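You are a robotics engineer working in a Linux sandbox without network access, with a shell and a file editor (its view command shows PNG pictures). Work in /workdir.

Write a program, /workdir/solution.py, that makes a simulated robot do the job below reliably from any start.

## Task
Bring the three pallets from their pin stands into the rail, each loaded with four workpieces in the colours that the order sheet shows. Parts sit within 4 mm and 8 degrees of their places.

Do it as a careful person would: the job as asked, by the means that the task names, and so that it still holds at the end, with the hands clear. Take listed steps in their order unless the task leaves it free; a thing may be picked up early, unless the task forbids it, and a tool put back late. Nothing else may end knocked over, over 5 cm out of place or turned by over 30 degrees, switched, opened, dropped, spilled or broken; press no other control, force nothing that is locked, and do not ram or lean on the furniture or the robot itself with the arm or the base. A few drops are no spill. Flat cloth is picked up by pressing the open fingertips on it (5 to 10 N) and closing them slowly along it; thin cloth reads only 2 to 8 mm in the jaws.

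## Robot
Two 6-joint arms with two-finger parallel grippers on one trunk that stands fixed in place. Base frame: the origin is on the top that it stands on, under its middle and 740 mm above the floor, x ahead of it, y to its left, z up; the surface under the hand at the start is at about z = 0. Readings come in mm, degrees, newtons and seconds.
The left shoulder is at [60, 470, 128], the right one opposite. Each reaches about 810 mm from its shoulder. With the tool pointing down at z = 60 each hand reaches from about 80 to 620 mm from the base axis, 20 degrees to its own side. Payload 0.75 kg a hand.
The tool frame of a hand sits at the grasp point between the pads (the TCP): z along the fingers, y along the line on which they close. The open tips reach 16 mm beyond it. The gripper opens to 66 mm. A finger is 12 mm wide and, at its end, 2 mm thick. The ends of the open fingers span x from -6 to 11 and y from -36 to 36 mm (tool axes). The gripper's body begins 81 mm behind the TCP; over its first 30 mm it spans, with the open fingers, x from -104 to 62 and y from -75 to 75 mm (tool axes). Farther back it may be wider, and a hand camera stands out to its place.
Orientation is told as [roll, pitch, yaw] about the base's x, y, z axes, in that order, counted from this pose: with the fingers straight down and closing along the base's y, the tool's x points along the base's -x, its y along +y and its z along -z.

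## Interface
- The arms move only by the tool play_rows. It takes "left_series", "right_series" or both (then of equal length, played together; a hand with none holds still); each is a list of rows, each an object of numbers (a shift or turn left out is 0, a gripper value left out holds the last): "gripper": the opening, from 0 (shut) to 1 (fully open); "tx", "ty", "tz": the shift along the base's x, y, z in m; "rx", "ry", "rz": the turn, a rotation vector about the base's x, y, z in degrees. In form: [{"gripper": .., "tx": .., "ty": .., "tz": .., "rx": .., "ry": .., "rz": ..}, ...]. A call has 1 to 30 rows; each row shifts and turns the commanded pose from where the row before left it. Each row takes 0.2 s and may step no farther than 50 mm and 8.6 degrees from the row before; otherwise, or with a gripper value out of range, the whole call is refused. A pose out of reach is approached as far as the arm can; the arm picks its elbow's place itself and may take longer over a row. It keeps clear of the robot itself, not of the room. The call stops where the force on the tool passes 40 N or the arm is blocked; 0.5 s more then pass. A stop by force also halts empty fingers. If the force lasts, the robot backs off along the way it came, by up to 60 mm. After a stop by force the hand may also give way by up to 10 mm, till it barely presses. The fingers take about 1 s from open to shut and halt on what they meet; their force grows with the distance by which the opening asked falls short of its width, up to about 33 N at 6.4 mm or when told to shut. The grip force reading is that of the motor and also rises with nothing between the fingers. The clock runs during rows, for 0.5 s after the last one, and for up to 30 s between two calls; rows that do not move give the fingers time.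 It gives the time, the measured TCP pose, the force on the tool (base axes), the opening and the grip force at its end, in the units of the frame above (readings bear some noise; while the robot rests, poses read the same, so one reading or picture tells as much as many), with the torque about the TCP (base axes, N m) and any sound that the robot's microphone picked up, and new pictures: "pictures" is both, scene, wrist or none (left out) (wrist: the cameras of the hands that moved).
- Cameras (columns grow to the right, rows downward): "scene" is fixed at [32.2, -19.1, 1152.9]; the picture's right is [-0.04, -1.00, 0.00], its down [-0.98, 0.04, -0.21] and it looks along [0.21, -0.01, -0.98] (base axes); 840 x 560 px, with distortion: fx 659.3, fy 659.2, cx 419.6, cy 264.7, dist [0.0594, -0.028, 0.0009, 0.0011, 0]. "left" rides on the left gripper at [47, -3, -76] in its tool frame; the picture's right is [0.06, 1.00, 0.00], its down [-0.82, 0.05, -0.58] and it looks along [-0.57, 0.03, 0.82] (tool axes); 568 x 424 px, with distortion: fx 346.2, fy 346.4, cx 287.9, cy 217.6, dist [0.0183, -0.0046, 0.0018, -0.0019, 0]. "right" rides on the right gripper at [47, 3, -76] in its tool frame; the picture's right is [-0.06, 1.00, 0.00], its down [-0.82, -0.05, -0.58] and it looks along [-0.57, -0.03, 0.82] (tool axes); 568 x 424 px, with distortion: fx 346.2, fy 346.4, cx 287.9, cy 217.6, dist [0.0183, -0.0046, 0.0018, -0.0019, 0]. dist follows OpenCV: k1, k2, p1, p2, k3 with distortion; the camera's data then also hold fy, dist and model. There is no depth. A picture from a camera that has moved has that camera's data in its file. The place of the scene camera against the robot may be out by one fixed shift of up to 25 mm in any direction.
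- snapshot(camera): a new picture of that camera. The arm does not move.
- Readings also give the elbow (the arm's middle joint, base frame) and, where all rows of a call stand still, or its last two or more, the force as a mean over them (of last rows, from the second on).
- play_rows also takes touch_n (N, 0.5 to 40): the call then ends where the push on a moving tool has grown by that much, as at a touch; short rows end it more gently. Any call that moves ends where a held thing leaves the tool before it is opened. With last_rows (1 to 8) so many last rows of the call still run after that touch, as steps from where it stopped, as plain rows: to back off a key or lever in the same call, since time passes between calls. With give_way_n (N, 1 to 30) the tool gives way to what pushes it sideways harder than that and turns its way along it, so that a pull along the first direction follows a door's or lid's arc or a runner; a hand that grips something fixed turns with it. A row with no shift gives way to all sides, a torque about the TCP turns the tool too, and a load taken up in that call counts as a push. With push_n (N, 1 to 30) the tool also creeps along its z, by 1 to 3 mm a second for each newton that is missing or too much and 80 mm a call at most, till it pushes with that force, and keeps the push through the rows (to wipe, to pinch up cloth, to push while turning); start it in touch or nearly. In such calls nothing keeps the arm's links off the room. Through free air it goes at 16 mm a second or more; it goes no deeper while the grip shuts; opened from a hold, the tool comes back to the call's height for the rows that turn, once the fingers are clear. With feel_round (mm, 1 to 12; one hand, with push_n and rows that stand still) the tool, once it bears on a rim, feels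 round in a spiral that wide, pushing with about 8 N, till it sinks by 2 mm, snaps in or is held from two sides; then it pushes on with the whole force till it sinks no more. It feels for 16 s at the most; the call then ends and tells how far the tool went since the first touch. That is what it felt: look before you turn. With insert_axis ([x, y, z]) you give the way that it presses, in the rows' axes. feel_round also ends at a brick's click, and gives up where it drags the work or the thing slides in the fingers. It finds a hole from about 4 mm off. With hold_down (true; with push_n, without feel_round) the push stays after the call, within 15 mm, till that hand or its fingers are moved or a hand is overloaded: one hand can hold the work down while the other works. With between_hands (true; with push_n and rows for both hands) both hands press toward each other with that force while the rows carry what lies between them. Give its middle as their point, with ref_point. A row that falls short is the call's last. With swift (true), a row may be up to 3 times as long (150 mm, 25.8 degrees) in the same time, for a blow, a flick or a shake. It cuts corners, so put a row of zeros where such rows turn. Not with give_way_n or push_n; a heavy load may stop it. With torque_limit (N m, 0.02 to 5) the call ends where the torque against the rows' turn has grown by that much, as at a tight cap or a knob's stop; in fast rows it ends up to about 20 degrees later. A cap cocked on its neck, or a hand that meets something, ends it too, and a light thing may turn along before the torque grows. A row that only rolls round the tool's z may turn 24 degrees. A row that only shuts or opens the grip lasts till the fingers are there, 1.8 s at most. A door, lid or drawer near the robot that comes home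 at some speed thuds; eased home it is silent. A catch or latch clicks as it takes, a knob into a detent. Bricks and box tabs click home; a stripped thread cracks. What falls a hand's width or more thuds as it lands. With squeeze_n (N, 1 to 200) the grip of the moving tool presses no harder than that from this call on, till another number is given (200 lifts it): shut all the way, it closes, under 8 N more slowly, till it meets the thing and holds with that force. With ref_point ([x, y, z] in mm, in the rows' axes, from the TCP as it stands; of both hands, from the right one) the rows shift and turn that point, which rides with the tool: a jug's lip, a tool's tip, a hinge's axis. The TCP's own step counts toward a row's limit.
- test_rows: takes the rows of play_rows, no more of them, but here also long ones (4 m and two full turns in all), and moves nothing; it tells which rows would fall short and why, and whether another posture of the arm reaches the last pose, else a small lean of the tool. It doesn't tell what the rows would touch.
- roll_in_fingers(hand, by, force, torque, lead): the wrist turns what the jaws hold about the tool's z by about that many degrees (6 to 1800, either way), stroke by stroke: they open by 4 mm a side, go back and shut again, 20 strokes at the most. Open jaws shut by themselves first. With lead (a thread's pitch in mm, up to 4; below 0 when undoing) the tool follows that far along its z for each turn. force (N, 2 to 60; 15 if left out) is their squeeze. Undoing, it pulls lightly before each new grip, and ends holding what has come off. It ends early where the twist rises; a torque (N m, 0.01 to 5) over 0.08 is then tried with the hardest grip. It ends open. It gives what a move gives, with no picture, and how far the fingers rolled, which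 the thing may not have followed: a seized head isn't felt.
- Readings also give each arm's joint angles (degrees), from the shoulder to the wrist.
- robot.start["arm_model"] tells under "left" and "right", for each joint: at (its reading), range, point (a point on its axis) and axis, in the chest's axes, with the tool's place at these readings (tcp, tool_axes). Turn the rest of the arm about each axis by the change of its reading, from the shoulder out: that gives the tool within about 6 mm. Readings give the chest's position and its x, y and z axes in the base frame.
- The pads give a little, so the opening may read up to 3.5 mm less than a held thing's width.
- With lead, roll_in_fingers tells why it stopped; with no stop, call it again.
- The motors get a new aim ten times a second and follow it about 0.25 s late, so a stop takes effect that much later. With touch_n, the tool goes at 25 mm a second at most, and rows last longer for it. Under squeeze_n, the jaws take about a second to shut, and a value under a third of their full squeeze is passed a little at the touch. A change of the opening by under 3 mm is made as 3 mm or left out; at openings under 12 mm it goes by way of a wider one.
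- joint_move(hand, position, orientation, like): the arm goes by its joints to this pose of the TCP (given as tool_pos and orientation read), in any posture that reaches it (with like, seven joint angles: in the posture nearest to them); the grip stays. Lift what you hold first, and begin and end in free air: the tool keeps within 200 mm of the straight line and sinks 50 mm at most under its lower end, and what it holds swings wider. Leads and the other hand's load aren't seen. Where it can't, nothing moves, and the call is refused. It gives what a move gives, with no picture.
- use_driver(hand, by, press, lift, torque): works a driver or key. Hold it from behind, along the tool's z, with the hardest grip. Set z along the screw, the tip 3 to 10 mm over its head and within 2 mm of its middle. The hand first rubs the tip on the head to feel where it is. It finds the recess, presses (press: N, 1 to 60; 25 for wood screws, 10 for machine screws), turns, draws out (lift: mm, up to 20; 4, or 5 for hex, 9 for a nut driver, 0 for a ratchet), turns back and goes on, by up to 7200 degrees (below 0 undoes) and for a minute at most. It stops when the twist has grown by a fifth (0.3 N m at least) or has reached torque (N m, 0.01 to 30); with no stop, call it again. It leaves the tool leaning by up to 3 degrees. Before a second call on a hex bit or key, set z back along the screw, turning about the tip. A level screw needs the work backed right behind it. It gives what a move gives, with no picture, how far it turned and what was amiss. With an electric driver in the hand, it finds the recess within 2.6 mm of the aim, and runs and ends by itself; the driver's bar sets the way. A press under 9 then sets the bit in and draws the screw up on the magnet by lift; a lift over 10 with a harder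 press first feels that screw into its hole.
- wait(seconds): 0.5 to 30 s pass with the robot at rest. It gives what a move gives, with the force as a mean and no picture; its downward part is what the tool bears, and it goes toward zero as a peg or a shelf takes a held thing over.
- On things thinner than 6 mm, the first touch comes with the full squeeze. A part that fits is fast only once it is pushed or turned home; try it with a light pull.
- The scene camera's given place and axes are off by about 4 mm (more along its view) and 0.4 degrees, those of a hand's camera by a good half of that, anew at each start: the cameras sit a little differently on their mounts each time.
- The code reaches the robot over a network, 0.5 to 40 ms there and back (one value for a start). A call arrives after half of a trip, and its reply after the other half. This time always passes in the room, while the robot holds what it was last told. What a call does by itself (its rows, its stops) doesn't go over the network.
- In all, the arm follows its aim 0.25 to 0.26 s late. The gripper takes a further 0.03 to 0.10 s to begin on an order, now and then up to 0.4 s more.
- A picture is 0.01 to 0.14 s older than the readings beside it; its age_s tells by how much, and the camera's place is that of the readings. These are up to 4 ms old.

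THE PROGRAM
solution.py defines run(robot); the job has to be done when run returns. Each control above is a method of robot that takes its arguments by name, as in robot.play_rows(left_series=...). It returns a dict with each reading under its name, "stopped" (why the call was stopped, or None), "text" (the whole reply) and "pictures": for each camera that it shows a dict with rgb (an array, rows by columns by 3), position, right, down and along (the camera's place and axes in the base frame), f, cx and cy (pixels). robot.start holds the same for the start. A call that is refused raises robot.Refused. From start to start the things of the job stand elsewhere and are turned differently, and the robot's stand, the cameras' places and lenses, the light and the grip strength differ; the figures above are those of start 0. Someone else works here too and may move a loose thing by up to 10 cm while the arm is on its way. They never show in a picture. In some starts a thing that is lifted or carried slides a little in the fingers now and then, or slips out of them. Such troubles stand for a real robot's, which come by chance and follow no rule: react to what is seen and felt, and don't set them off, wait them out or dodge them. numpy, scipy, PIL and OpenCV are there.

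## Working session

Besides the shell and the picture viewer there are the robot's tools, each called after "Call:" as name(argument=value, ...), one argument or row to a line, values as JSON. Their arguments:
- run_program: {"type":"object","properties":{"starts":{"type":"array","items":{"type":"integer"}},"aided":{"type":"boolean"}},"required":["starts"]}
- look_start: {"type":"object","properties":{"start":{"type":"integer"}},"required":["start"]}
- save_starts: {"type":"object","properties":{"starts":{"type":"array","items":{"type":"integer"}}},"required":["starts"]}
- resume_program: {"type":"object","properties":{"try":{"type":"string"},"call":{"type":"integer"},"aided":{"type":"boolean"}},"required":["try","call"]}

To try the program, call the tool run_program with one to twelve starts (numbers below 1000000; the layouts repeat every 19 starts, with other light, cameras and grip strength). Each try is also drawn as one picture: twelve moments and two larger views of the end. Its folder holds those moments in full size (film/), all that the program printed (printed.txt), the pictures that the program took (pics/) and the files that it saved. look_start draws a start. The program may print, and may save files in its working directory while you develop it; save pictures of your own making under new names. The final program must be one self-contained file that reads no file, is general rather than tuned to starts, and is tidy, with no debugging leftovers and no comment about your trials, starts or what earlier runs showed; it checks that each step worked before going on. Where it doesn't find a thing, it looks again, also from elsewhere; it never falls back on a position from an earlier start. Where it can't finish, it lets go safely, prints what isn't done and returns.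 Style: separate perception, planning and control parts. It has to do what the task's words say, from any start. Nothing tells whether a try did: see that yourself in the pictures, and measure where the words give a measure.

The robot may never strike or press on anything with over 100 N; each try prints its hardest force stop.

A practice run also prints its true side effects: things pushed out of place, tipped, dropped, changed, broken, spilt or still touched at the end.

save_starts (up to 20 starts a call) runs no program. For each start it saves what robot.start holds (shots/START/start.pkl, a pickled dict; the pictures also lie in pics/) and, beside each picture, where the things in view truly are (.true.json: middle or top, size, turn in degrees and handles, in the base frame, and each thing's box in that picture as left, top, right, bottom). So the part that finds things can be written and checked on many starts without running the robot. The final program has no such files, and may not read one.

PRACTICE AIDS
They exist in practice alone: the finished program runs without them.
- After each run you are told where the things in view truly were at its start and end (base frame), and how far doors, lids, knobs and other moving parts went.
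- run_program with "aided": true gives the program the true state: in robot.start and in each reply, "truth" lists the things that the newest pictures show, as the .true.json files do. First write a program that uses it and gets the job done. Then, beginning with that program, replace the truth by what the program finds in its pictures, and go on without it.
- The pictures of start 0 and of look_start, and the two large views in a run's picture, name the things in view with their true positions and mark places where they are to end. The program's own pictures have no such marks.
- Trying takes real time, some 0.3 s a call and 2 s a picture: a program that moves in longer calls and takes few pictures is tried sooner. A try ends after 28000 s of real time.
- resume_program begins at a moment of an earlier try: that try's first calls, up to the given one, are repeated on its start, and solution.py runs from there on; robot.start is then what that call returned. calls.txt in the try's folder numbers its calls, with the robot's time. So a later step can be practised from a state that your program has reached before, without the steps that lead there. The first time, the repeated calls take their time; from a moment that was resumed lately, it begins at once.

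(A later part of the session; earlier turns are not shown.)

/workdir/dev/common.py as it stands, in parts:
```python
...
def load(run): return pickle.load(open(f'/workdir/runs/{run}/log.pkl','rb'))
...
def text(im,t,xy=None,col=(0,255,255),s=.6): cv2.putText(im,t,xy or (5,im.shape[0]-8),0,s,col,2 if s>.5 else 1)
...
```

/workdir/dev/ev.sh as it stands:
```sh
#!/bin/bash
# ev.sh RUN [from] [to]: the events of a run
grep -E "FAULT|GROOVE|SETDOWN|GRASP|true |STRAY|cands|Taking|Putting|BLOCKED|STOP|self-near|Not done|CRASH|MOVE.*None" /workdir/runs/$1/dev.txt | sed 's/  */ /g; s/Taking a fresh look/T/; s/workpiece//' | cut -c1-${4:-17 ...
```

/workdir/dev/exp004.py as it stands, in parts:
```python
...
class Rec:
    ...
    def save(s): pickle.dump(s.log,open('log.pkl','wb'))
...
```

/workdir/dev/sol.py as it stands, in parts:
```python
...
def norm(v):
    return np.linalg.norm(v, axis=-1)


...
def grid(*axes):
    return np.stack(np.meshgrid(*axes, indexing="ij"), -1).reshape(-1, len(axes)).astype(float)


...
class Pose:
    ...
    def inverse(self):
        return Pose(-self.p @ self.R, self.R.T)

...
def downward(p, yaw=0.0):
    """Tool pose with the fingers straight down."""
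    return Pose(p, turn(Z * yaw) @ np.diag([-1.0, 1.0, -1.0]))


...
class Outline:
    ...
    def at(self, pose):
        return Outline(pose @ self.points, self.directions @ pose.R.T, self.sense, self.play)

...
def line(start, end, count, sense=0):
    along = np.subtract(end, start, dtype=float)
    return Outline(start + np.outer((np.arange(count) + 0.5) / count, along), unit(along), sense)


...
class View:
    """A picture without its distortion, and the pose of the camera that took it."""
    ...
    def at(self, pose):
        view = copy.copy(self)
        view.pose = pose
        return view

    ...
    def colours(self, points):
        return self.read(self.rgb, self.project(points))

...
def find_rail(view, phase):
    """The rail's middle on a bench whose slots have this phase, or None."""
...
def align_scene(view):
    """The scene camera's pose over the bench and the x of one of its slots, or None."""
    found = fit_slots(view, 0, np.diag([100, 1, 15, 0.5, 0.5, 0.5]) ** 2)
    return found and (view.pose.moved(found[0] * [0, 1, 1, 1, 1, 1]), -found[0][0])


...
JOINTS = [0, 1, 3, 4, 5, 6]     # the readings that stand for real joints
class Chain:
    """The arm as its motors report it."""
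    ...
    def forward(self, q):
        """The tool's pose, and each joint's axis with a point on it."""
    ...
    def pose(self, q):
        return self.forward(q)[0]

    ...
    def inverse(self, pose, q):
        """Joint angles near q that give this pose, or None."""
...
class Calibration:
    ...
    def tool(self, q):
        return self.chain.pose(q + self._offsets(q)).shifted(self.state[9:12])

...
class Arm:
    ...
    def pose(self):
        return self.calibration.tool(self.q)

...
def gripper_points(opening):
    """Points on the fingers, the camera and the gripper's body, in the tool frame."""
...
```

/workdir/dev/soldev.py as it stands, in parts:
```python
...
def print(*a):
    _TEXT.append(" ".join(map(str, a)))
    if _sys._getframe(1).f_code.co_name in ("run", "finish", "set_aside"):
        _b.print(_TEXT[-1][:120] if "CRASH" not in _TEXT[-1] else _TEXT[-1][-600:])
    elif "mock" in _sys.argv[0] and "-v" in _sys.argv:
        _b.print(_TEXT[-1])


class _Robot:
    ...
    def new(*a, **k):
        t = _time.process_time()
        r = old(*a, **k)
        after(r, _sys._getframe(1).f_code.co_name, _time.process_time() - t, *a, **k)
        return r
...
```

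```bash
cd /workdir; dev/ev.sh 015_start29 1 999 130 | grep -v "GROOVE\|FAULT read\|FAULT inv" | head -40; dev/ev.sh 015_start57 1 999 130 | grep -v "GROOVE\|FAULT read\|FAULT inv" | head -30; grep -h "WRONG" runs/015*/dev.txt | wc -l
```

```text
[97 t186] GRASP red piece tilt 179 tool yaw 30 slant 48 lean 132 skew -1 cpu 0.2
[101 t196] GRASP red piece tilt 179 tool yaw 30 slant 48 lean 132 skew -0 cpu 0.2
[105 t202] SETDOWN red piece was 179 [ 180.0 -240.0 23.1] tilt 76 tool yaw -0 slant 56 cpu 0.1
[112 t218] GRASP red piece tilt 90 tool yaw -1 slant 26 lean 64 skew 0 cpu 0.3
[118 t230] GRASP red piece tilt 91 tool yaw -0 slant 35 lean 56 skew 0 cpu 0.3
[121 t234] GRASP red piece tilt 88 tool yaw -0 slant 40 lean 48 skew 0 cpu 0.3
[126 t243] SETDOWN red piece was 88 [ 180.0 -240.0 15.0] tilt 0 tool yaw -0 slant 48 cpu 0.0
[170 t320] GRASP red piece tilt 180 tool yaw 30 slant 40 lean 140 skew 0 cpu 0.4
[173 t325] GRASP red piece tilt 180 tool yaw -0 slant 48 lean 132 skew 0 cpu 0.3
[179 t336] SETDOWN red piece was 180 [ 125.0 -160.0 20.6] tilt 92 tool yaw -30 slant 40 cpu 0.2
[189 t356] GRASP red piece tilt 90 tool yaw -31 slant 26 lean 64 skew -0 cpu 0.2
[195 t369] GRASP red piece tilt 91 tool yaw -31 slant 27 lean 64 skew -0 cpu 0.2
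[198 t375] GRASP red piece tilt 91 tool yaw -31 slant 27 lean 64 skew 0 cpu 0.2
[203 t383] SETDOWN red piece was 91 [ 140.0 -210.0 19.9] tilt 16 tool yaw -15 slant 48 cpu 0.1
[232 t439] BLOCKED
[252 t474] GRASP black piece tilt 179 tool yaw -45 slant 48 lean 131 skew -0 cpu 0.1
[256 t485] GRASP black piece tilt 179 tool yaw -45 slant 48 lean 131 skew -0 cpu 0.1
[260 t491] SETDOWN black piece was 179 [ 475.0 -510.0 23.1] tilt 76 tool yaw 60 slant 56 cpu 0.1
[268 t508] GRASP black piece tilt 90 tool yaw 60 slant 42 lean 48 skew 0 cpu 0.2
[274 t525] GRASP black piece tilt 88 tool yaw 60 slant 40 lean 48 skew 0 cpu 0.2
[277 t531] GRASP black piece tilt 88 tool yaw 60 slant 40 lean 48 skew -0 cpu 0.2
[281 t538] SETDOWN black piece was 88 [ 485.0 -505.0 15.0] tilt 0 tool yaw -60 slant 48 cpu 0.1
[323 t621] GRASP black piece tilt 180 tool yaw -30 slant 48 lean 132 skew 0 cpu 0.2
[326 t626] GRASP black piece tilt 180 tool yaw -30 slant 48 lean 132 skew -0 cpu 0.2
[330 t633] SETDOWN black piece was 180 [ 125.0 -160.0 20.5] tilt 92 tool yaw -30 slant 40 cpu 0.2
[413 t789] GRASP silver piece tilt 179 tool yaw 15 slant 48 lean 132 skew -0 cpu 0.2
[416 t798] GRASP silver piece tilt 179 tool yaw 15 slant 48 lean 132 skew -1 cpu 0.2
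[420 t804] SETDOWN silver piece was 179 [ 180.0 -245.0 23.0] tilt 76 tool yaw -0 slant 56 cpu 0.0
[464 t885] GRASP black piece tilt 90 tool yaw -30 slant 26 lean 64 skew -0 cpu 0.3
[470 t898] GRASP black piece tilt 91 tool yaw -31 slant 27 lean 64 skew 0 cpu 0.2
[473 t904] GRASP black piece tilt 91 tool yaw -31 slant 27 lean 64 skew -0 cpu 0.3
[477 t910] SETDOWN black piece was 91 [ 115.0 -210.0 19.9] tilt 16 tool yaw -15 slant 48 cpu 0.2
[498] STOP stopped in row 6 (right hand): the held thing left the tool; the commanded pose is now the measured one ['stopped in ro
T: stopped in row 6 (right hand): the held thing left the tool; the commanded pose is now the measured one
[505 t969] self-near [ 250.0 505.4 52.2] yaw -60 tilt 132
[506 t969] self-near [ 250.0 428.9 52.2] yaw 60 tilt 132
[510] STOP stopped in row 8 (left hand): the arm was blocked (hand on something outside); the commanded pose is now the measured o
T: stopped in row 8 (left hand): the arm was blocked (hand on something outside); the commanded pose is now the measured one
[517 t997] self-near [ 250.4 505.2 51.7] yaw -60 tilt 132
[518 t997] self-near [ 250.4 428.6 51.7] yaw 60 tilt 132
[99 t185] GRASP red piece tilt 179 tool yaw 45 slant 32 lean 148 skew -1 cpu 0.2
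[102 t194] GRASP red piece tilt 179 tool yaw 45 slant 32 lean 148 skew -1 cpu 0.2
FAULT untangle
FAULT t: 206.6 | left_tool_pos: [317.5, 561.3, 229.8] | left_orientation: [-0.8, -0.6, 0.1] | left_wrist_force: [-0.6, -0.6, 0.0] 
T: untangled on purpose
[108 t207] SETDOWN red piece was 179 [ 220.0 -225.0 20.5] tilt 92 tool yaw -0 slant 56 cpu 0.0
 cands [ 221.0 -229.0 20.0] t88 s0.93; [ 241.0 -229.0 14.0] t62 s0.39; [ 298.0 -267.0 53.0] t98 s0.25; [ 201.0 -230.0 45.0] t72 s0
[126 t248] STRAY red [ 219.9 -224.4 20.0] 3 cpu 3.4 [ 220.9 -228.9 20.0] tilt 88
[126 t248] GRASP red piece tilt 88 tool yaw 0 slant 48 lean 40 skew 0 cpu 0.3
[131 t264] GRASP red piece tilt 90 tool yaw 0 slant 26 lean 64 skew 0 cpu 0.3
[134 t268] GRASP red piece tilt 89 tool yaw 0 slant 25 lean 64 skew 0 cpu 0.3
[138 t274] SETDOWN red piece was 89 [ 140.0 -190.0 17.6] tilt 8 tool yaw -0 slant 56 cpu 0.0
[177 t346] GRASP red piece tilt 180 tool yaw 15 slant 48 lean 132 skew 0 cpu 0.4
[183 t354] GRASP red piece tilt 180 tool yaw 15 slant 48 lean 132 skew -0 cpu 0.3
[188 t363] SETDOWN red piece was 180 [ 120.0 -160.0 20.6] tilt 92 tool yaw -15 slant 40 cpu 0.2
[197 t380] GRASP red piece tilt 90 tool yaw -16 slant 42 lean 48 skew 0 cpu 0.2
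[203 t396] GRASP red piece tilt 91 tool yaw -16 slant 43 lean 48 skew 0 cpu 0.2
[206 t402] GRASP red piece tilt 90 tool yaw -16 slant 50 lean 40 skew 0 cpu 0.2
[211 t410] SETDOWN red piece was 90 [ 120.0 -160.0 15.0] tilt 0 tool yaw -0 slant 40 cpu 0.0
[250 t484] GRASP black piece tilt 179 tool yaw -45 slant 48 lean 131 skew -0 cpu 0.1
[253 t493] GRASP black piece tilt 179 tool yaw -45 slant 48 lean 131 skew -0 cpu 0.1
[258 t500] SETDOWN black piece was 179 [ 500.0 -400.0 23.2] tilt 75 tool yaw -60 slant 56 cpu 0.2
[341 t656] GRASP silver piece tilt 179 tool yaw -0 slant 48 lean 132 skew -0 cpu 0.2
T: there is no clear way for the right hand
 cands [ 495.0 -408.0 20.0] t88 s0.85; [ 528.0 -437.0 37.0] t68 s0.36; [ 455.0 -311.0 28.0] t96 s0.31; [ 600.0 -457.0 49.0] t35 s0
[350 t680] STRAY black [ 498.2 -401.9 20.0] 3 cpu 8.6 [ 495.4 -408.1 20.1] tilt 88
[383 t752] GRASP black piece tilt 88 tool yaw -59 slant 48 lean 40 skew 0 cpu 0.2
[391 t770] GRASP black piece tilt 92 tool yaw -60 slant 44 lean 48 skew 0 cpu 0.2
[395 t780] GRASP black piece tilt 88 tool yaw -60 slant 40 lean 48 skew 0 cpu 0.2
[399 t786] SETDOWN black piece was 88 [ 510.0 -330.0 15.1] tilt 0 tool yaw -30 slant 48 cpu 0.1
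2
```

```bash
cd /workdir; n=$(grep -n -m1 "STOP.*force" runs/015_start49/dev.txt | cut -d: -f1); sed -n "$((n-12)),$((n+14))p" runs/015_start49/dev.txt | grep -v " cal " | cut -c1-260; echo; n=$(grep -n -m1 "STOP.*blocked" runs/015_start29/dev.txt | cut -d: -f1); sed -n "$((n-12)),$((n+3))p" runs/015_start29/dev.txt | grep -v " cal " | cut -c1-200; grep -h -B3 "WRONG" runs/015*/dev.txt | cut -c1-100
```

```text
[365 t720]    mv travel l [ 336.4  552.1   61.1] left [ 1.0  0.2  1.5] rot 0.3 gap 65.9 
[366 t721]   look examine left cpu 0.0
[366 t721]    fit locate_piece [ 284.3  550.9   21.1] yaw 9.6 tilt 87.6 sup 0.97 seen 1.00 cpu 0.0
[366 t721]   miss inf black [ 284.3  550.9   21.1]
[366 t721]   GRASP black piece tilt 88 tool yaw 1 slant 40 lean 48 skew 0 cpu 0.2
[367 t723]    mv pick l [ 321.4  551.8   51.9] left [-0.7 -0.3  1.5] rot 0.6 gap 54.0 
[368 t724]    mv pick l [ 313.7  551.6   42.7] left [-0.4  0.3 -0.4] rot 0.2 gap 54.0 
[369 t726]    mv creep l [ 300.4  551.2   26.5] left [-0.6  0.0 -1.3] rot 0.3 gap 54.0 F [7.6, 1.4, -3.1]
[370 t728]    grip 0 38.6
[370 t728]   SETDOWN black piece was 88 [ 290.0  555.0   15.0] tilt 0 tool yaw -30 slant 48 cpu 0.1
[371 t730]    mv travel l [ 300.8  551.2  101.3] left [-0.6  0.0 -0.7] rot 0.3 gap 38.6 
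[372] STOP stopped in row 25 (left hand): the force on the tool passed its limit at 53 N (the readings are from after the stop); the commanded pose is now the measured one []
Taking a fresh look: stopped in row 25 (left hand): the force on the tool passed its limit at 53 N (the readings are from after the stop); the commanded pose is now the measured one
[372 t736]   SETDOWN black piece was 88 [ 290.0  555.0   15.0] tilt 0 tool yaw -30 slant 48 cpu 0.1
[373] STOP stopped in row 4 (left hand): the force on the tool passed its limit at 58 N (the readings are from after the stop); the commanded pose is now the measured one []
[373 t737]   SETDOWN black piece was 88 [ 290.0  555.0   15.0] tilt 0 tool yaw -30 slant 48 cpu 0.1
[374] STOP stopped in row 4 (left hand): the force on the tool passed its limit at 47 N (the readings are from after the stop); the commanded pose is now the measured one []
[376 t745]   SETDOWN black piece was 88 [ 290.0  555.0   15.0] tilt 0 tool yaw -30 slant 48 cpu 0.1
[377] STOP stopped in row 15 (left hand): the force on the tool passed its limit at 40 N (the readings are from after the stop); the commanded pose is now the measured one []
Taking a fresh look: the left hand cannot be cleared away
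[377 t749]   SETDOWN black piece was 88 [ 290.0  555.0   15.0] tilt 0 tool yaw -30 slant 48 cpu 0.1
[378] STOP stopped in row 3 (left hand): the force on the tool passed its limit at 56 N (the readings are from after the stop); the commanded pose is now the measured one []
[378 t750]   SETDOWN black piece was 88 [ 290.0  555.0   15.0] tilt 0 tool yaw -30 slant 48 cpu 0.1
[379] STOP stopped in row 3 (left hand): the force on the tool passed its limit at 58 N (the readings are from after the stop); the commanded pose is now the measured one []
[381 t758]   SETDOWN black piece was 88 [ 290.0  555.0   15.0] tilt 0 tool yaw -30 slant 48 cpu 0.1
[382] STOP stopped in row 15 (left hand): the force on the tool passed its limit at 40 N (the readings are from after the stop); the commanded pose is now the measured one []

      loose black [ 116.9 -213.6   17.8] yaw 0 tilt 0 shade 0.16
      loose silver [ 189.1 -243.4   18.1] yaw 0 tilt 0 shade 0.75
[501 t961] MOVE left silver [ 272.2  465.8   18.6] -> the front right pocket of the left bay
[501 t961] MOVE left silver [ 272.2  465.8   18.6] -> the front right pocket of the left bay
[503 t969]    mv travel l [ 274.4  467.9   85.6] left [ 3.9 -0.4 -1.0] rot 1.0 gap 66.1 
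[504 t969]   look examine left cpu 0.1
[504 t969]    fit locate_piece [ 272.1  467.1   19.1] yaw 0.0 tilt 0.5 sup 0.73 seen 1.00 cpu 0.0
[504 t969]    colour silver 0.80
[505 t969]    self-near [ 250.0  505.4   52.2] yaw -60 tilt 132
[506 t969]    self-near [ 250.0  428.9   52.2] yaw 60 tilt 132
[508 t973]    mv travel l [ 271.8  467.5  181.0] left [-1.7  2.6 -2.0] rot 0.4 gap 66.1 
[510] STOP stopped in row 8 (left hand): the arm was blocked (hand on something outside); the commanded pose is now the measured one []
Taking a fresh look: stopped in row 8 (left hand): the arm was blocked (hand on something outside); the commanded pose is now the measured one
[511 t983]    mv travel l [ 262.4  515.0   93.2] left [ 1.1  0.6  1.5] rot 0.7 gap 66.1 
[512 t989]    mv travel l [ 300.0  560.0  230.0] left [-0.5 -3.0  3.6] rot 1.5 gap 66.1 
[669 t1292]    fit locate_piece [ 237.6   53.1   18.3] yaw 0.0 tilt 0.1 sup 0.66 seen 1.00 cpu 0.0
[669 t1292]   GROOVE 0.000 [ 237.6   53.1   18.3] tilt 0 view 71
[669 t1292] FAULT read silver up sunk true 0 told 180
FAULT WRONG
--
[503 t994]    fit locate_piece [ 223.7  173.0   22.0] yaw 0.0 tilt 0.2 sup 0.51 seen 1.00 cpu 0.0
[503 t994]   GROOVE 0.021 [ 220.0  172.2   18.8] tilt 0 view 70
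[503 t994] FAULT read silver up sunk true 0 told 180
FAULT WRONG
```

```bash
cd /workdir; ls runs/015_start49/film runs/015_start29/film | tr '\n' ' '; python - <<'E'
import pickle,sys
sys.path.insert(0,'dev')
from sol import *
np.set_printoptions(precision=0,suppress=True,linewidth=200)
for run,ids in (('015_start49',(371,372,373,377)),('015_start29',(508,510))):
    L=pickle.load(open(f'runs/{run}/log.pkl','rb')); ch=Chain(L[0][2],'left')
    for i in ids:
        o=L[i][2]; q=np.array(o['left_joint angles'])[JOINTS]; t,a,p=ch.forward(q)
        print(run,i,L[i][0],o['left_tool_pos'],o['left_orientation'],o['left_wrist_force'],q,'elbow',o['left_elbow'],'wrist',p[4],p[5])
    print(ch.points, ch.tool.inverse()@ch.points, ch.limits.T); del L
E
```

```text
runs/015_start29/film: 00_0s.png 01_148s.png 02_565s.png 03_989s.png 04_1640s.png 05_1784s.png 06_2002s.png 07_2164s.png 08_2299s.png 09_2379s.png 10_2459s.png 11_2541s.png  runs/015_start49/film: 00_0s.png 01_49s.png 02_98s.png 03_169s.png 04_267s.png 05_408s.png 06_676s.png 07_834s.png 08_1031s.png 09_1256s.png 10_1457s.png 11_1722s.png 015_start49 371 play_rows [308.7, 561.5, 101.5] [1.2, 40.2, -1.4] [-0.9, 0.2, -5.6] [-13.  14. 107. -10.  99. -12.] elbow [185.0, 497.8, 405.9] wrist [438. 554. 254.] [370. 558. 174.]
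015_start49 372 play_rows [296.1, 542.6, 111.6] [6.8, -47.9, -43.5] [-2.4, -1.7, 0.4] [ -54.  -19.  148.   56.   65. -126.] elbow [34.9, 436.0, 430.9] wrist [173. 626. 245.] [237. 583. 175.]
015_start49 373 play_rows [295.8, 542.9, 111.0] [6.9, -47.4, -43.4] [-0.1, -0.4, 0.0] [ -54.  -19.  148.   55.   64. -126.] elbow [34.8, 435.1, 431.0] wrist [173. 626. 245.] [237. 582. 174.]
015_start49 377 play_rows [294.5, 559.7, 122.3] [5.0, -45.8, -35.9] [-1.7, -0.1, 1.1] [ -56.  -22.  146.   53.   64. -118.] elbow [29.0, 424.1, 429.0] wrist [169. 629. 261.] [235. 593. 188.]
[[ 60. 470.  80.]
 [ 60. 470. 128.]
 [ 77. 465. 433.]
 [258. 406. 495.]
 [348. 377. 525.]
 [347. 378. 421.]] [[ 281.   89.  251.]
 [ 282.   90.  203.]
 [ 270.   86. -103.]
 [  90.   29. -167.]
 [  -0.   -0. -200.]
 [  -0.   -0.  -95.]] [[-175. -104.    2. -175. -105. -175.]
 [ 175.   70.  178.  175.  126.  175.]]
015_start29 508 play_rows [266.2, 462.1, 182.6] [0.3, -0.9, 44.1] [-0.3, -0.4, -4.0] [  3. -29. 126.  -1.  82.  47.] elbow [-32.1, 474.9, 419.9] wrist [265. 459. 382.] [266. 461. 277.]
015_start29 510 play_rows [252.8, 511.7, 89.2] [3.9, -48.2, -76.9] [-1.7, -2.3, 1.3] [ -52.   -7.  142.   39.   80. -146.] elbow [73.0, 487.0, 433.1] wrist [206. 653. 222.] [230. 579. 153.]
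[[ 60. 470.  80.]
 [ 60. 470. 128.]
 [ 38. 478. 433.]
 [219. 410. 483.]
 [310. 376. 507.]
 [308. 376. 403.]] [[ 242.   92.  232.]
 [ 243.   92.  185.]
 [ 271.  102. -120.]
 [  90.   34. -173.]
 [  -0.    0. -200.]
 [   0.    0.  -95.]] [[-175. -104.    2. -175. -105. -175.]
 [ 175.   70.  178.  175.  126.  175.]]
```

```bash
cd /workdir; python - <<'E'
from PIL import Image
a=Image.open('runs/015_start49/film/07_834s.png'); b=Image.open('runs/015_start29/film/03_989s.png'); print(a.size)
import pickle
L=pickle.load(open('runs/015_start49/log.pkl','rb'))
s=[o for n,k,o in L if n=='snapshot'][0]['pictures']['scene']['rgb']
W=Image.new('RGB',(a.width*2,a.height+560)); W.paste(a,(0,0)); W.paste(b,(a.width,0)); W.paste(Image.fromarray(s),(0,a.height)); W.save('tmp/a.png'); print(W.size)
E
```

```text
(640, 400)
(1280, 960)
```

View /workdir/tmp/a.png

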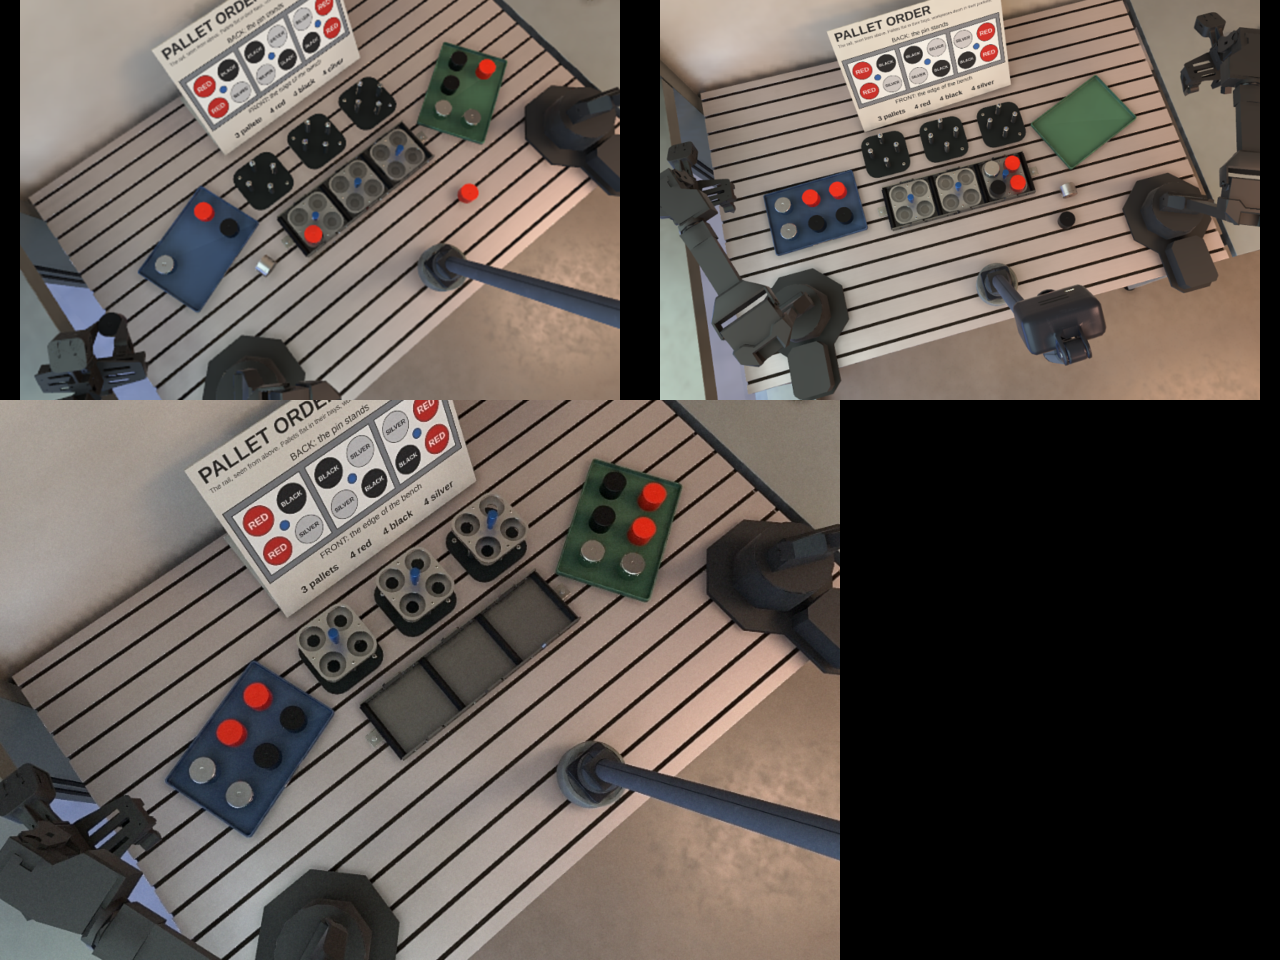

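```bash
cd /workdir; python - <<'E'
from PIL import Image
import glob
W=Image.new('RGB',(4*420,3*280))
for k,i in enumerate((0,1,2,3,4,5,6,7,8,10,13,16)):
    W.paste(Image.open(glob.glob(f'shots/{i}/pics/*scene.png')[0]).resize((420,280)),(k%4*420,k//4*280))
W.save('tmp/a.png')
import json
from collections import defaultdict
D=defaultdict(list)
for i in range(19):
    for f in glob.glob(f'shots/{i}/pics/*.true.json'):
        for t in json.load(open(f))['things']:
            if not any(w in t['name'] for w in('pallet','workpiece','tray','sheet','rail','stand')): D[t['name']].append((i,t.get('centre') or t.get('top'),t.get('size')))
for k,v in D.items(): print(k,len(v),v[:2])
E
```

```text
green centre cap 12 [(0, [435.0, -705.0, 8.0], [22.0, 22.0, 15.0]), (0, [435.0, -705.0, 8.0], [22.0, 22.0, 15.0])]
```

View /workdir/tmp/a.png

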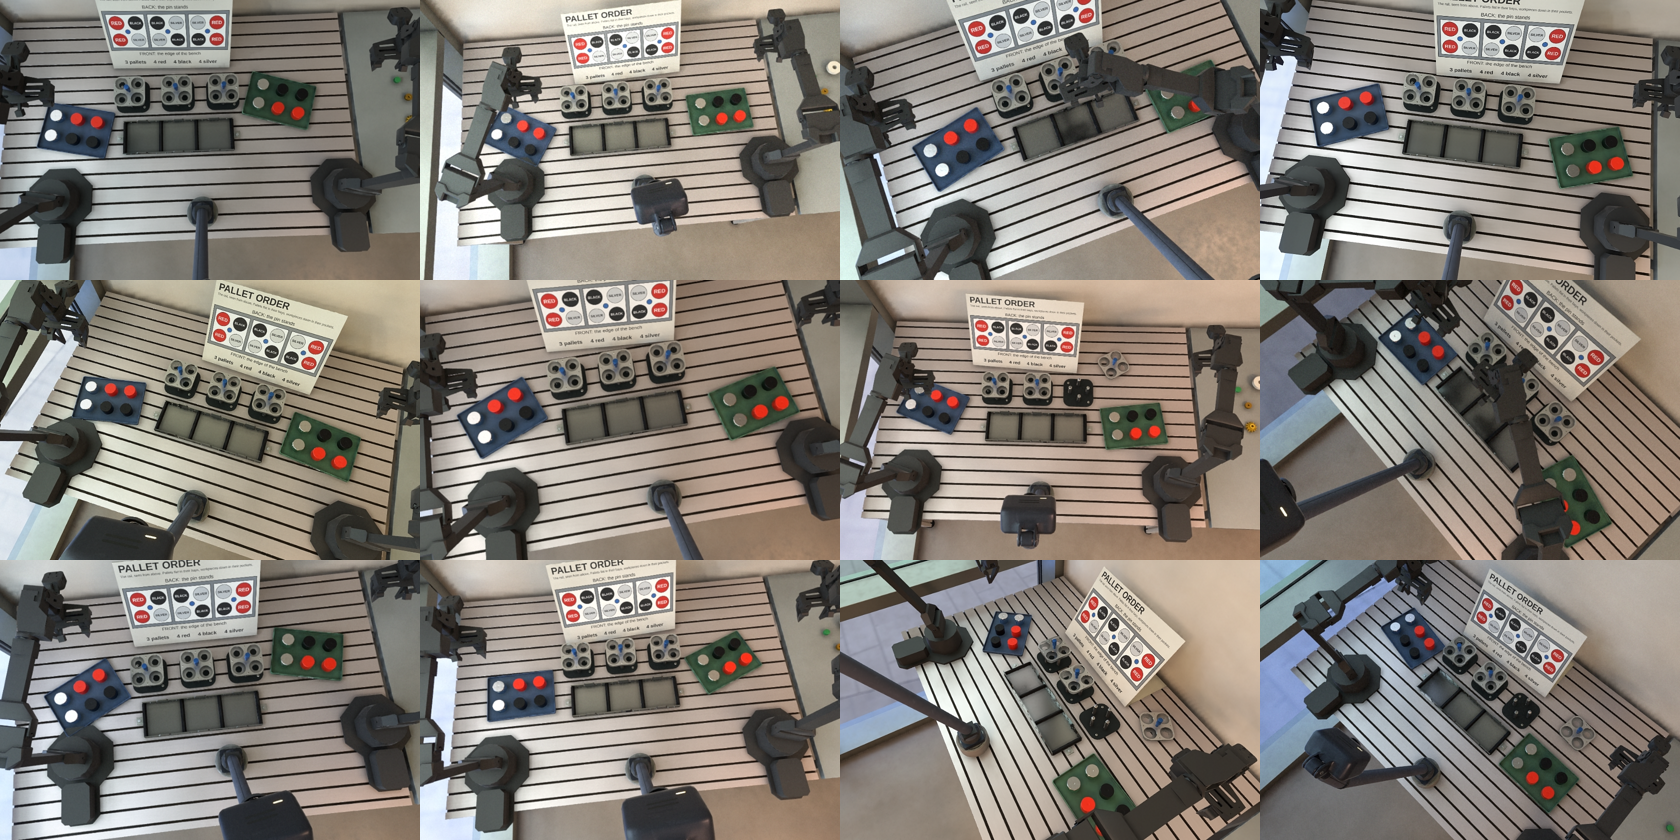

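```bash
cd /workdir; cat > dev/t60.py <<'E'
import pickle,sys,json,glob
sys.path.insert(0,'/workdir/dev')
from sol import *
from PIL import Image, ImageDraw
W=Image.new('RGB',(6*290,2*480)); k=0
for i in range(19):
    s=pickle.load(open(f'/workdir/shots/{i}/start.pkl','rb'))
    T=json.load(open(glob.glob(f'/workdir/shots/{i}/pics/*scene*.true.json')[0]))['things']
    v=View(s['pictures']['scene']); pose,ph=align_scene(v); v=v.at(pose); rail=find_rail(v,ph)
    tr=[t['centre'][:2] for t in T if 'blue' in t['name']]
    print(i,rail.round(),'left tool',s['left_tool_pos'],'elbow',s['left_elbow'],'right',s['right_tool_pos'],tr)
    if i in (0,1,4,5,6,7,8,10,13,14,16,17):
        xs=np.arange(800,-160,-2.); ys=np.arange(900,320,-2.)
        img=v.colours(grid(xs,ys,[0]).reshape(len(xs),len(ys),3)).clip(0,255).astype(np.uint8)
        im=Image.fromarray(img); d=ImageDraw.Draw(im)
        for y,c in ((600,'red'),(700,'yellow')): d.line([((900-y)/2,0),((900-y)/2,480)],fill=c)
        d.line([(0,100),(290,100)],fill='red')
        d.text((200,5),f'{i} {rail[:2].round()}',fill='blue'); W.paste(im,(k%6*290,k//6*480)); k+=1
W.save('/workdir/tmp/a.png')
E
python dev/t60.py
```

```text
0 [268.  79.   3.] left tool [306.6, 419.9, 287.3] elbow [20.9, 478.1, 431.1] right [411.5, -559.8, 204.0] []
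1 [207.  82.   3.] left tool [266.1, 359.2, 327.9] elbow [19.1, 492.1, 430.0] right [394.7, -468.4, 202.3] []
2 [255.  29.   3.] left tool [346.9, 468.1, 255.3] elbow [52.0, 469.9, 434.1] right [287.2, -4.7, 214.2] [[311.0, 394.0]]
3 [255.  17.   3.] left tool [350.1, 442.2, 325.0] elbow [68.9, 468.8, 434.0] right [394.7, -470.1, 202.1] []
4 [270.  26.   3.] left tool [324.7, 476.5, 258.9] elbow [29.1, 469.0, 431.9] right [394.3, -469.2, 201.9] []
5 [266.  74.   3.] left tool [328.7, 473.9, 243.0] elbow [33.2, 470.1, 433.2] right [394.6, -470.0, 201.7] [[325.0, 452.0]]
6 [264.  34.   3.] left tool [281.1, 392.7, 277.6] elbow [5.0, 488.9, 427.9] right [411.7, -560.5, 205.1] []
7 [250. -17.   3.] left tool [284.9, 211.0, 303.1] elbow [96.9, 427.0, 429.0] right [286.6, -21.2, 214.6] [[255.0, 320.0]]
8 [158.  82.   3.] left tool [375.2, 396.1, 244.4] elbow [87.1, 464.0, 432.8] right [395.0, -470.6, 237.8] [[258.0, 442.0]]
9 [247.  25.   3.] left tool [291.4, 366.6, 298.7] elbow [26.9, 485.1, 432.0] right [394.9, -469.1, 202.5] []
10 [259.  16.   3.] left tool [347.5, 453.9, 261.2] elbow [53.1, 470.1, 433.9] right [405.5, -580.7, 202.1] []
11 [252.  31.   3.] left tool [268.1, 321.9, 334.6] elbow [40.1, 484.0, 433.1] right [402.0, -592.2, 206.0] []
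12 [255.  26.   3.] left tool [297.4, 415.4, 338.4] elbow [27.1, 478.0, 431.8] right [394.7, -469.5, 202.0] []
13 [270.  20.   3.] left tool [261.2, 387.4, 313.5] elbow [-2.0, 494.9, 426.9] right [394.7, -470.2, 202.1] []
14 [267.  69.   3.] left tool [362.7, 414.4, 249.5] elbow [72.1, 467.9, 434.0] right [394.6, -468.8, 201.9] [[284.0, 457.0]]
15 [252.  25.   3.] left tool [387.5, 386.6, 250.3] elbow [101.1, 459.1, 431.0] right [394.4, -469.5, 201.9] []
16 [255.  67.   3.] left tool [383.1, 414.2, 268.0] elbow [94.0, 463.9, 432.0] right [394.9, -470.0, 202.1] [[342.0, 435.0]]
17 [245.  22.   3.] left tool [279.5, 372.3, 304.7] elbow [17.0, 489.0, 429.8] right [394.5, -469.8, 201.9] []
18 [253.  21.   3.] left tool [285.6, 410.7, 313.5] elbow [9.8, 483.0, 430.0] right [395.2, -468.4, 202.0] []
```

View /workdir/tmp/a.png

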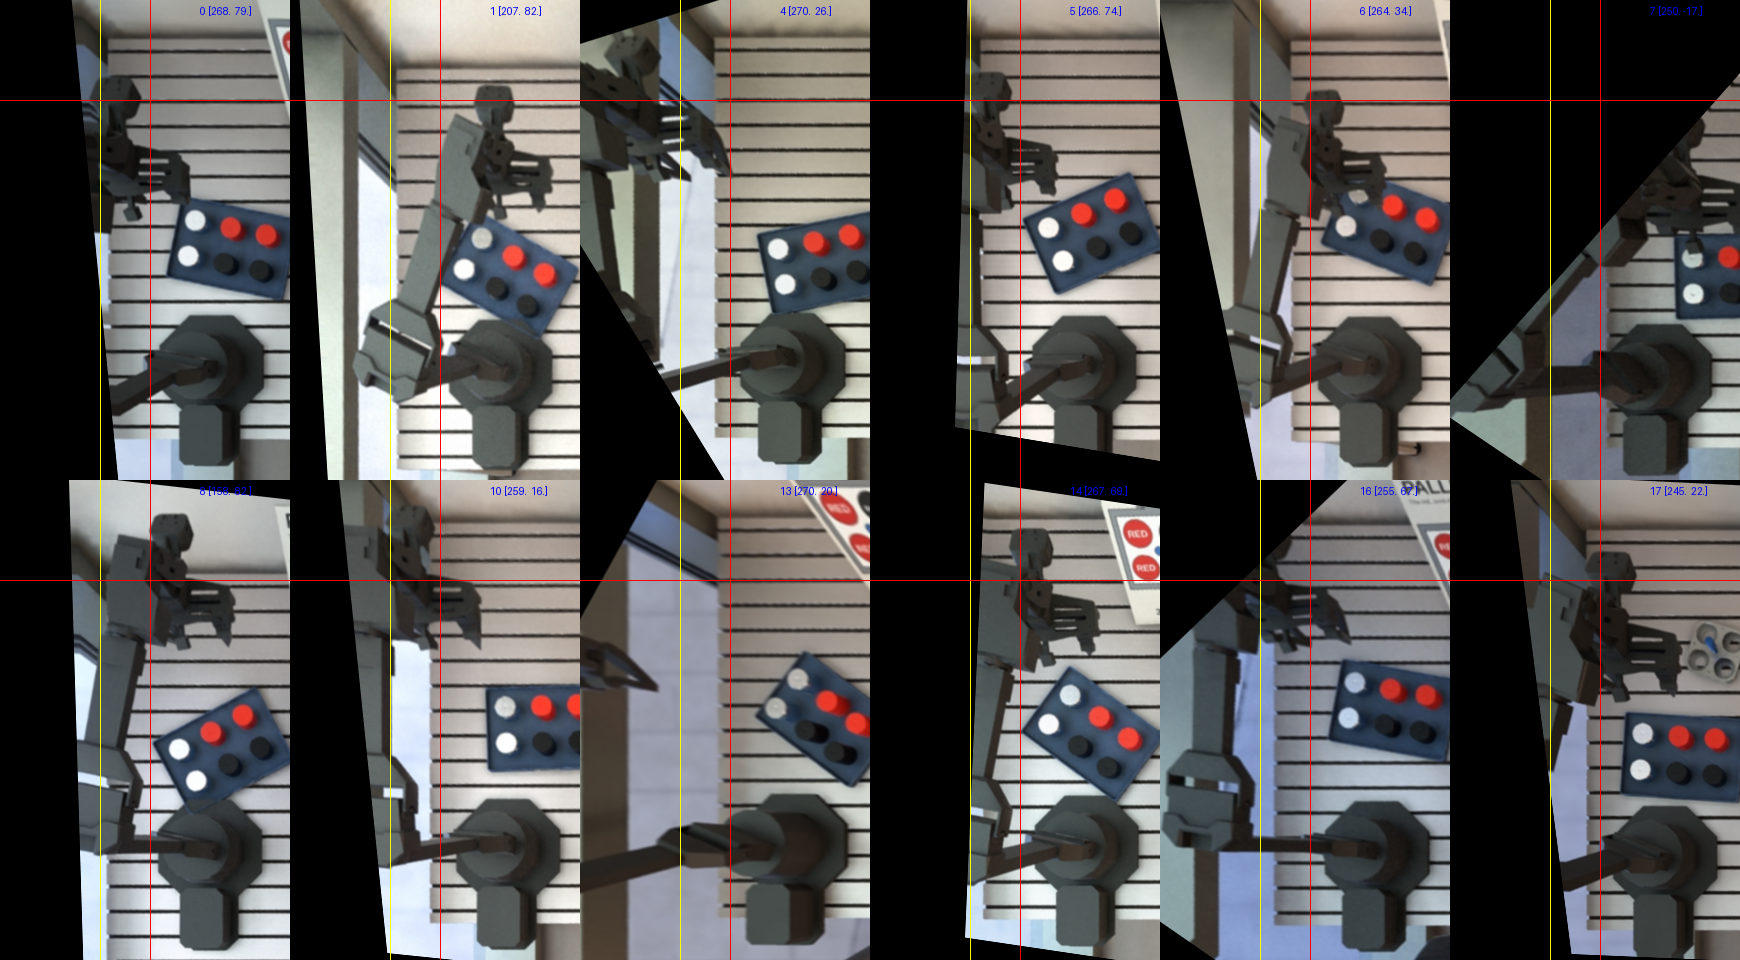

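```bash
cd /workdir; cat > dev/t61.py <<'E'
import pickle,sys,json,glob
sys.path.insert(0,'/workdir/dev')
from sol import *
np.set_printoptions(precision=0,suppress=True,linewidth=200)
rests=[(300,560,230),(300,500,230),(300,500,300),(250,500,300),(300,490,340)]
for i in range(19):
    s=pickle.load(open(f'/workdir/shots/{i}/start.pkl','rb'))
    T=json.load(open(glob.glob(f'/workdir/shots/{i}/pics/*scene*.true.json')[0]))['things']
    P=np.array([t['centre'] for t in T if 'workpiece' in t['name'] or 'pallet' in t['name']]); eye=np.array(s['pictures']['scene']['position'])
    out=[]
    for r in rests:
        row=[]
        for h,sg in(('left',1),('right',-1)):
            ch=Chain(s,h); pose=downward(np.array(r)*[1,sg,1]); q=ch.inverse(pose,ch.home); _,_,pts=ch.forward(q)
            G=pose@gripper_points(66); links=np.concatenate([np.linspace(pts[2],pts[4],8),np.linspace(pts[4],pts[5],3)])
            def sh(X_,rad):
                k=(eye[2]-30)/(eye[2]-X_[:,2]); S=eye[:2]+(X_[:,:2]-eye[:2])*k[:,None]
                return (norm(S[:,None]-P[None,:,:2])-rad*k[:,None]).min()-20
            row.append(round(min(sh(G,0),sh(links,45))))
        out.append(tuple(row))
    print(i,eye,out)
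E
python dev/t61.py
```

```text
0 [  32.  -19. 1153.] [(120, 243), (48, 170), (97, 212), (85, 220), (118, 226)]
1 [-190.   73. 1458.] [(37, 211), (10, 143), (33, 189), (21, 175), (33, 207)]
2 [  62.  187. 1074.] [(103, 340), (24, 276), (56, 349), (56, 322), (63, 384)]
3 [  53.  -33. 1116.] [(128, 161), (57, 89), (113, 139), (104, 119), (136, 157)]
4 [ -52.  -76. 1071.] [(168, 184), (107, 112), (175, 160), (143, 153), (209, 181)]
5 [  17.   85. 1117.] [(65, 244), (-1, 174), (39, 235), (29, 221), (58, 263)]
6 [-175.  -33. 1442.] [(85, 163), (14, 95), (62, 136), (45, 126), (81, 150)]
7 [  79. -135. 1080.] [(258, 120), (186, 40), (254, 82), (245, 75), (285, 96)]
8 [ -48.   72. 1152.] [(109, 247), (61, 175), (110, 231), (57, 227), (121, 255)]
9 [ -42.  -84. 1086.] [(128, 222), (55, 152), (119, 211), (114, 179), (149, 238)]
10 [ -87.   36. 1105.] [(143, 192), (73, 120), (130, 178), (111, 170), (156, 205)]
11 [-123.  -79. 1107.] [(160, 199), (88, 133), (147, 191), (144, 160), (176, 218)]
12 [  65. -227. 1081.] [(170, 120), (98, 39), (171, 71), (177, 65), (206, 79)]
13 [  29. -480.  932.] [(284, -7), (210, -43), (342, -47), (335, -47), (417, -49)]
14 [  36.   60. 1131.] [(74, 222), (-1, 153), (52, 211), (31, 196), (73, 235)]
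15 [   5.  162. 1076.] [(128, 222), (53, 157), (101, 231), (77, 206), (121, 267)]
16 [ -77. -294. 1396.] [(123, 143), (56, 89), (117, 105), (106, 100), (141, 105)]
17 [ -46.   37. 1090.] [(119, 205), (56, 133), (118, 186), (82, 185), (145, 206)]
18 [  51.    8. 1093.] [(157, 225), (84, 156), (135, 210), (133, 196), (156, 234)]
```

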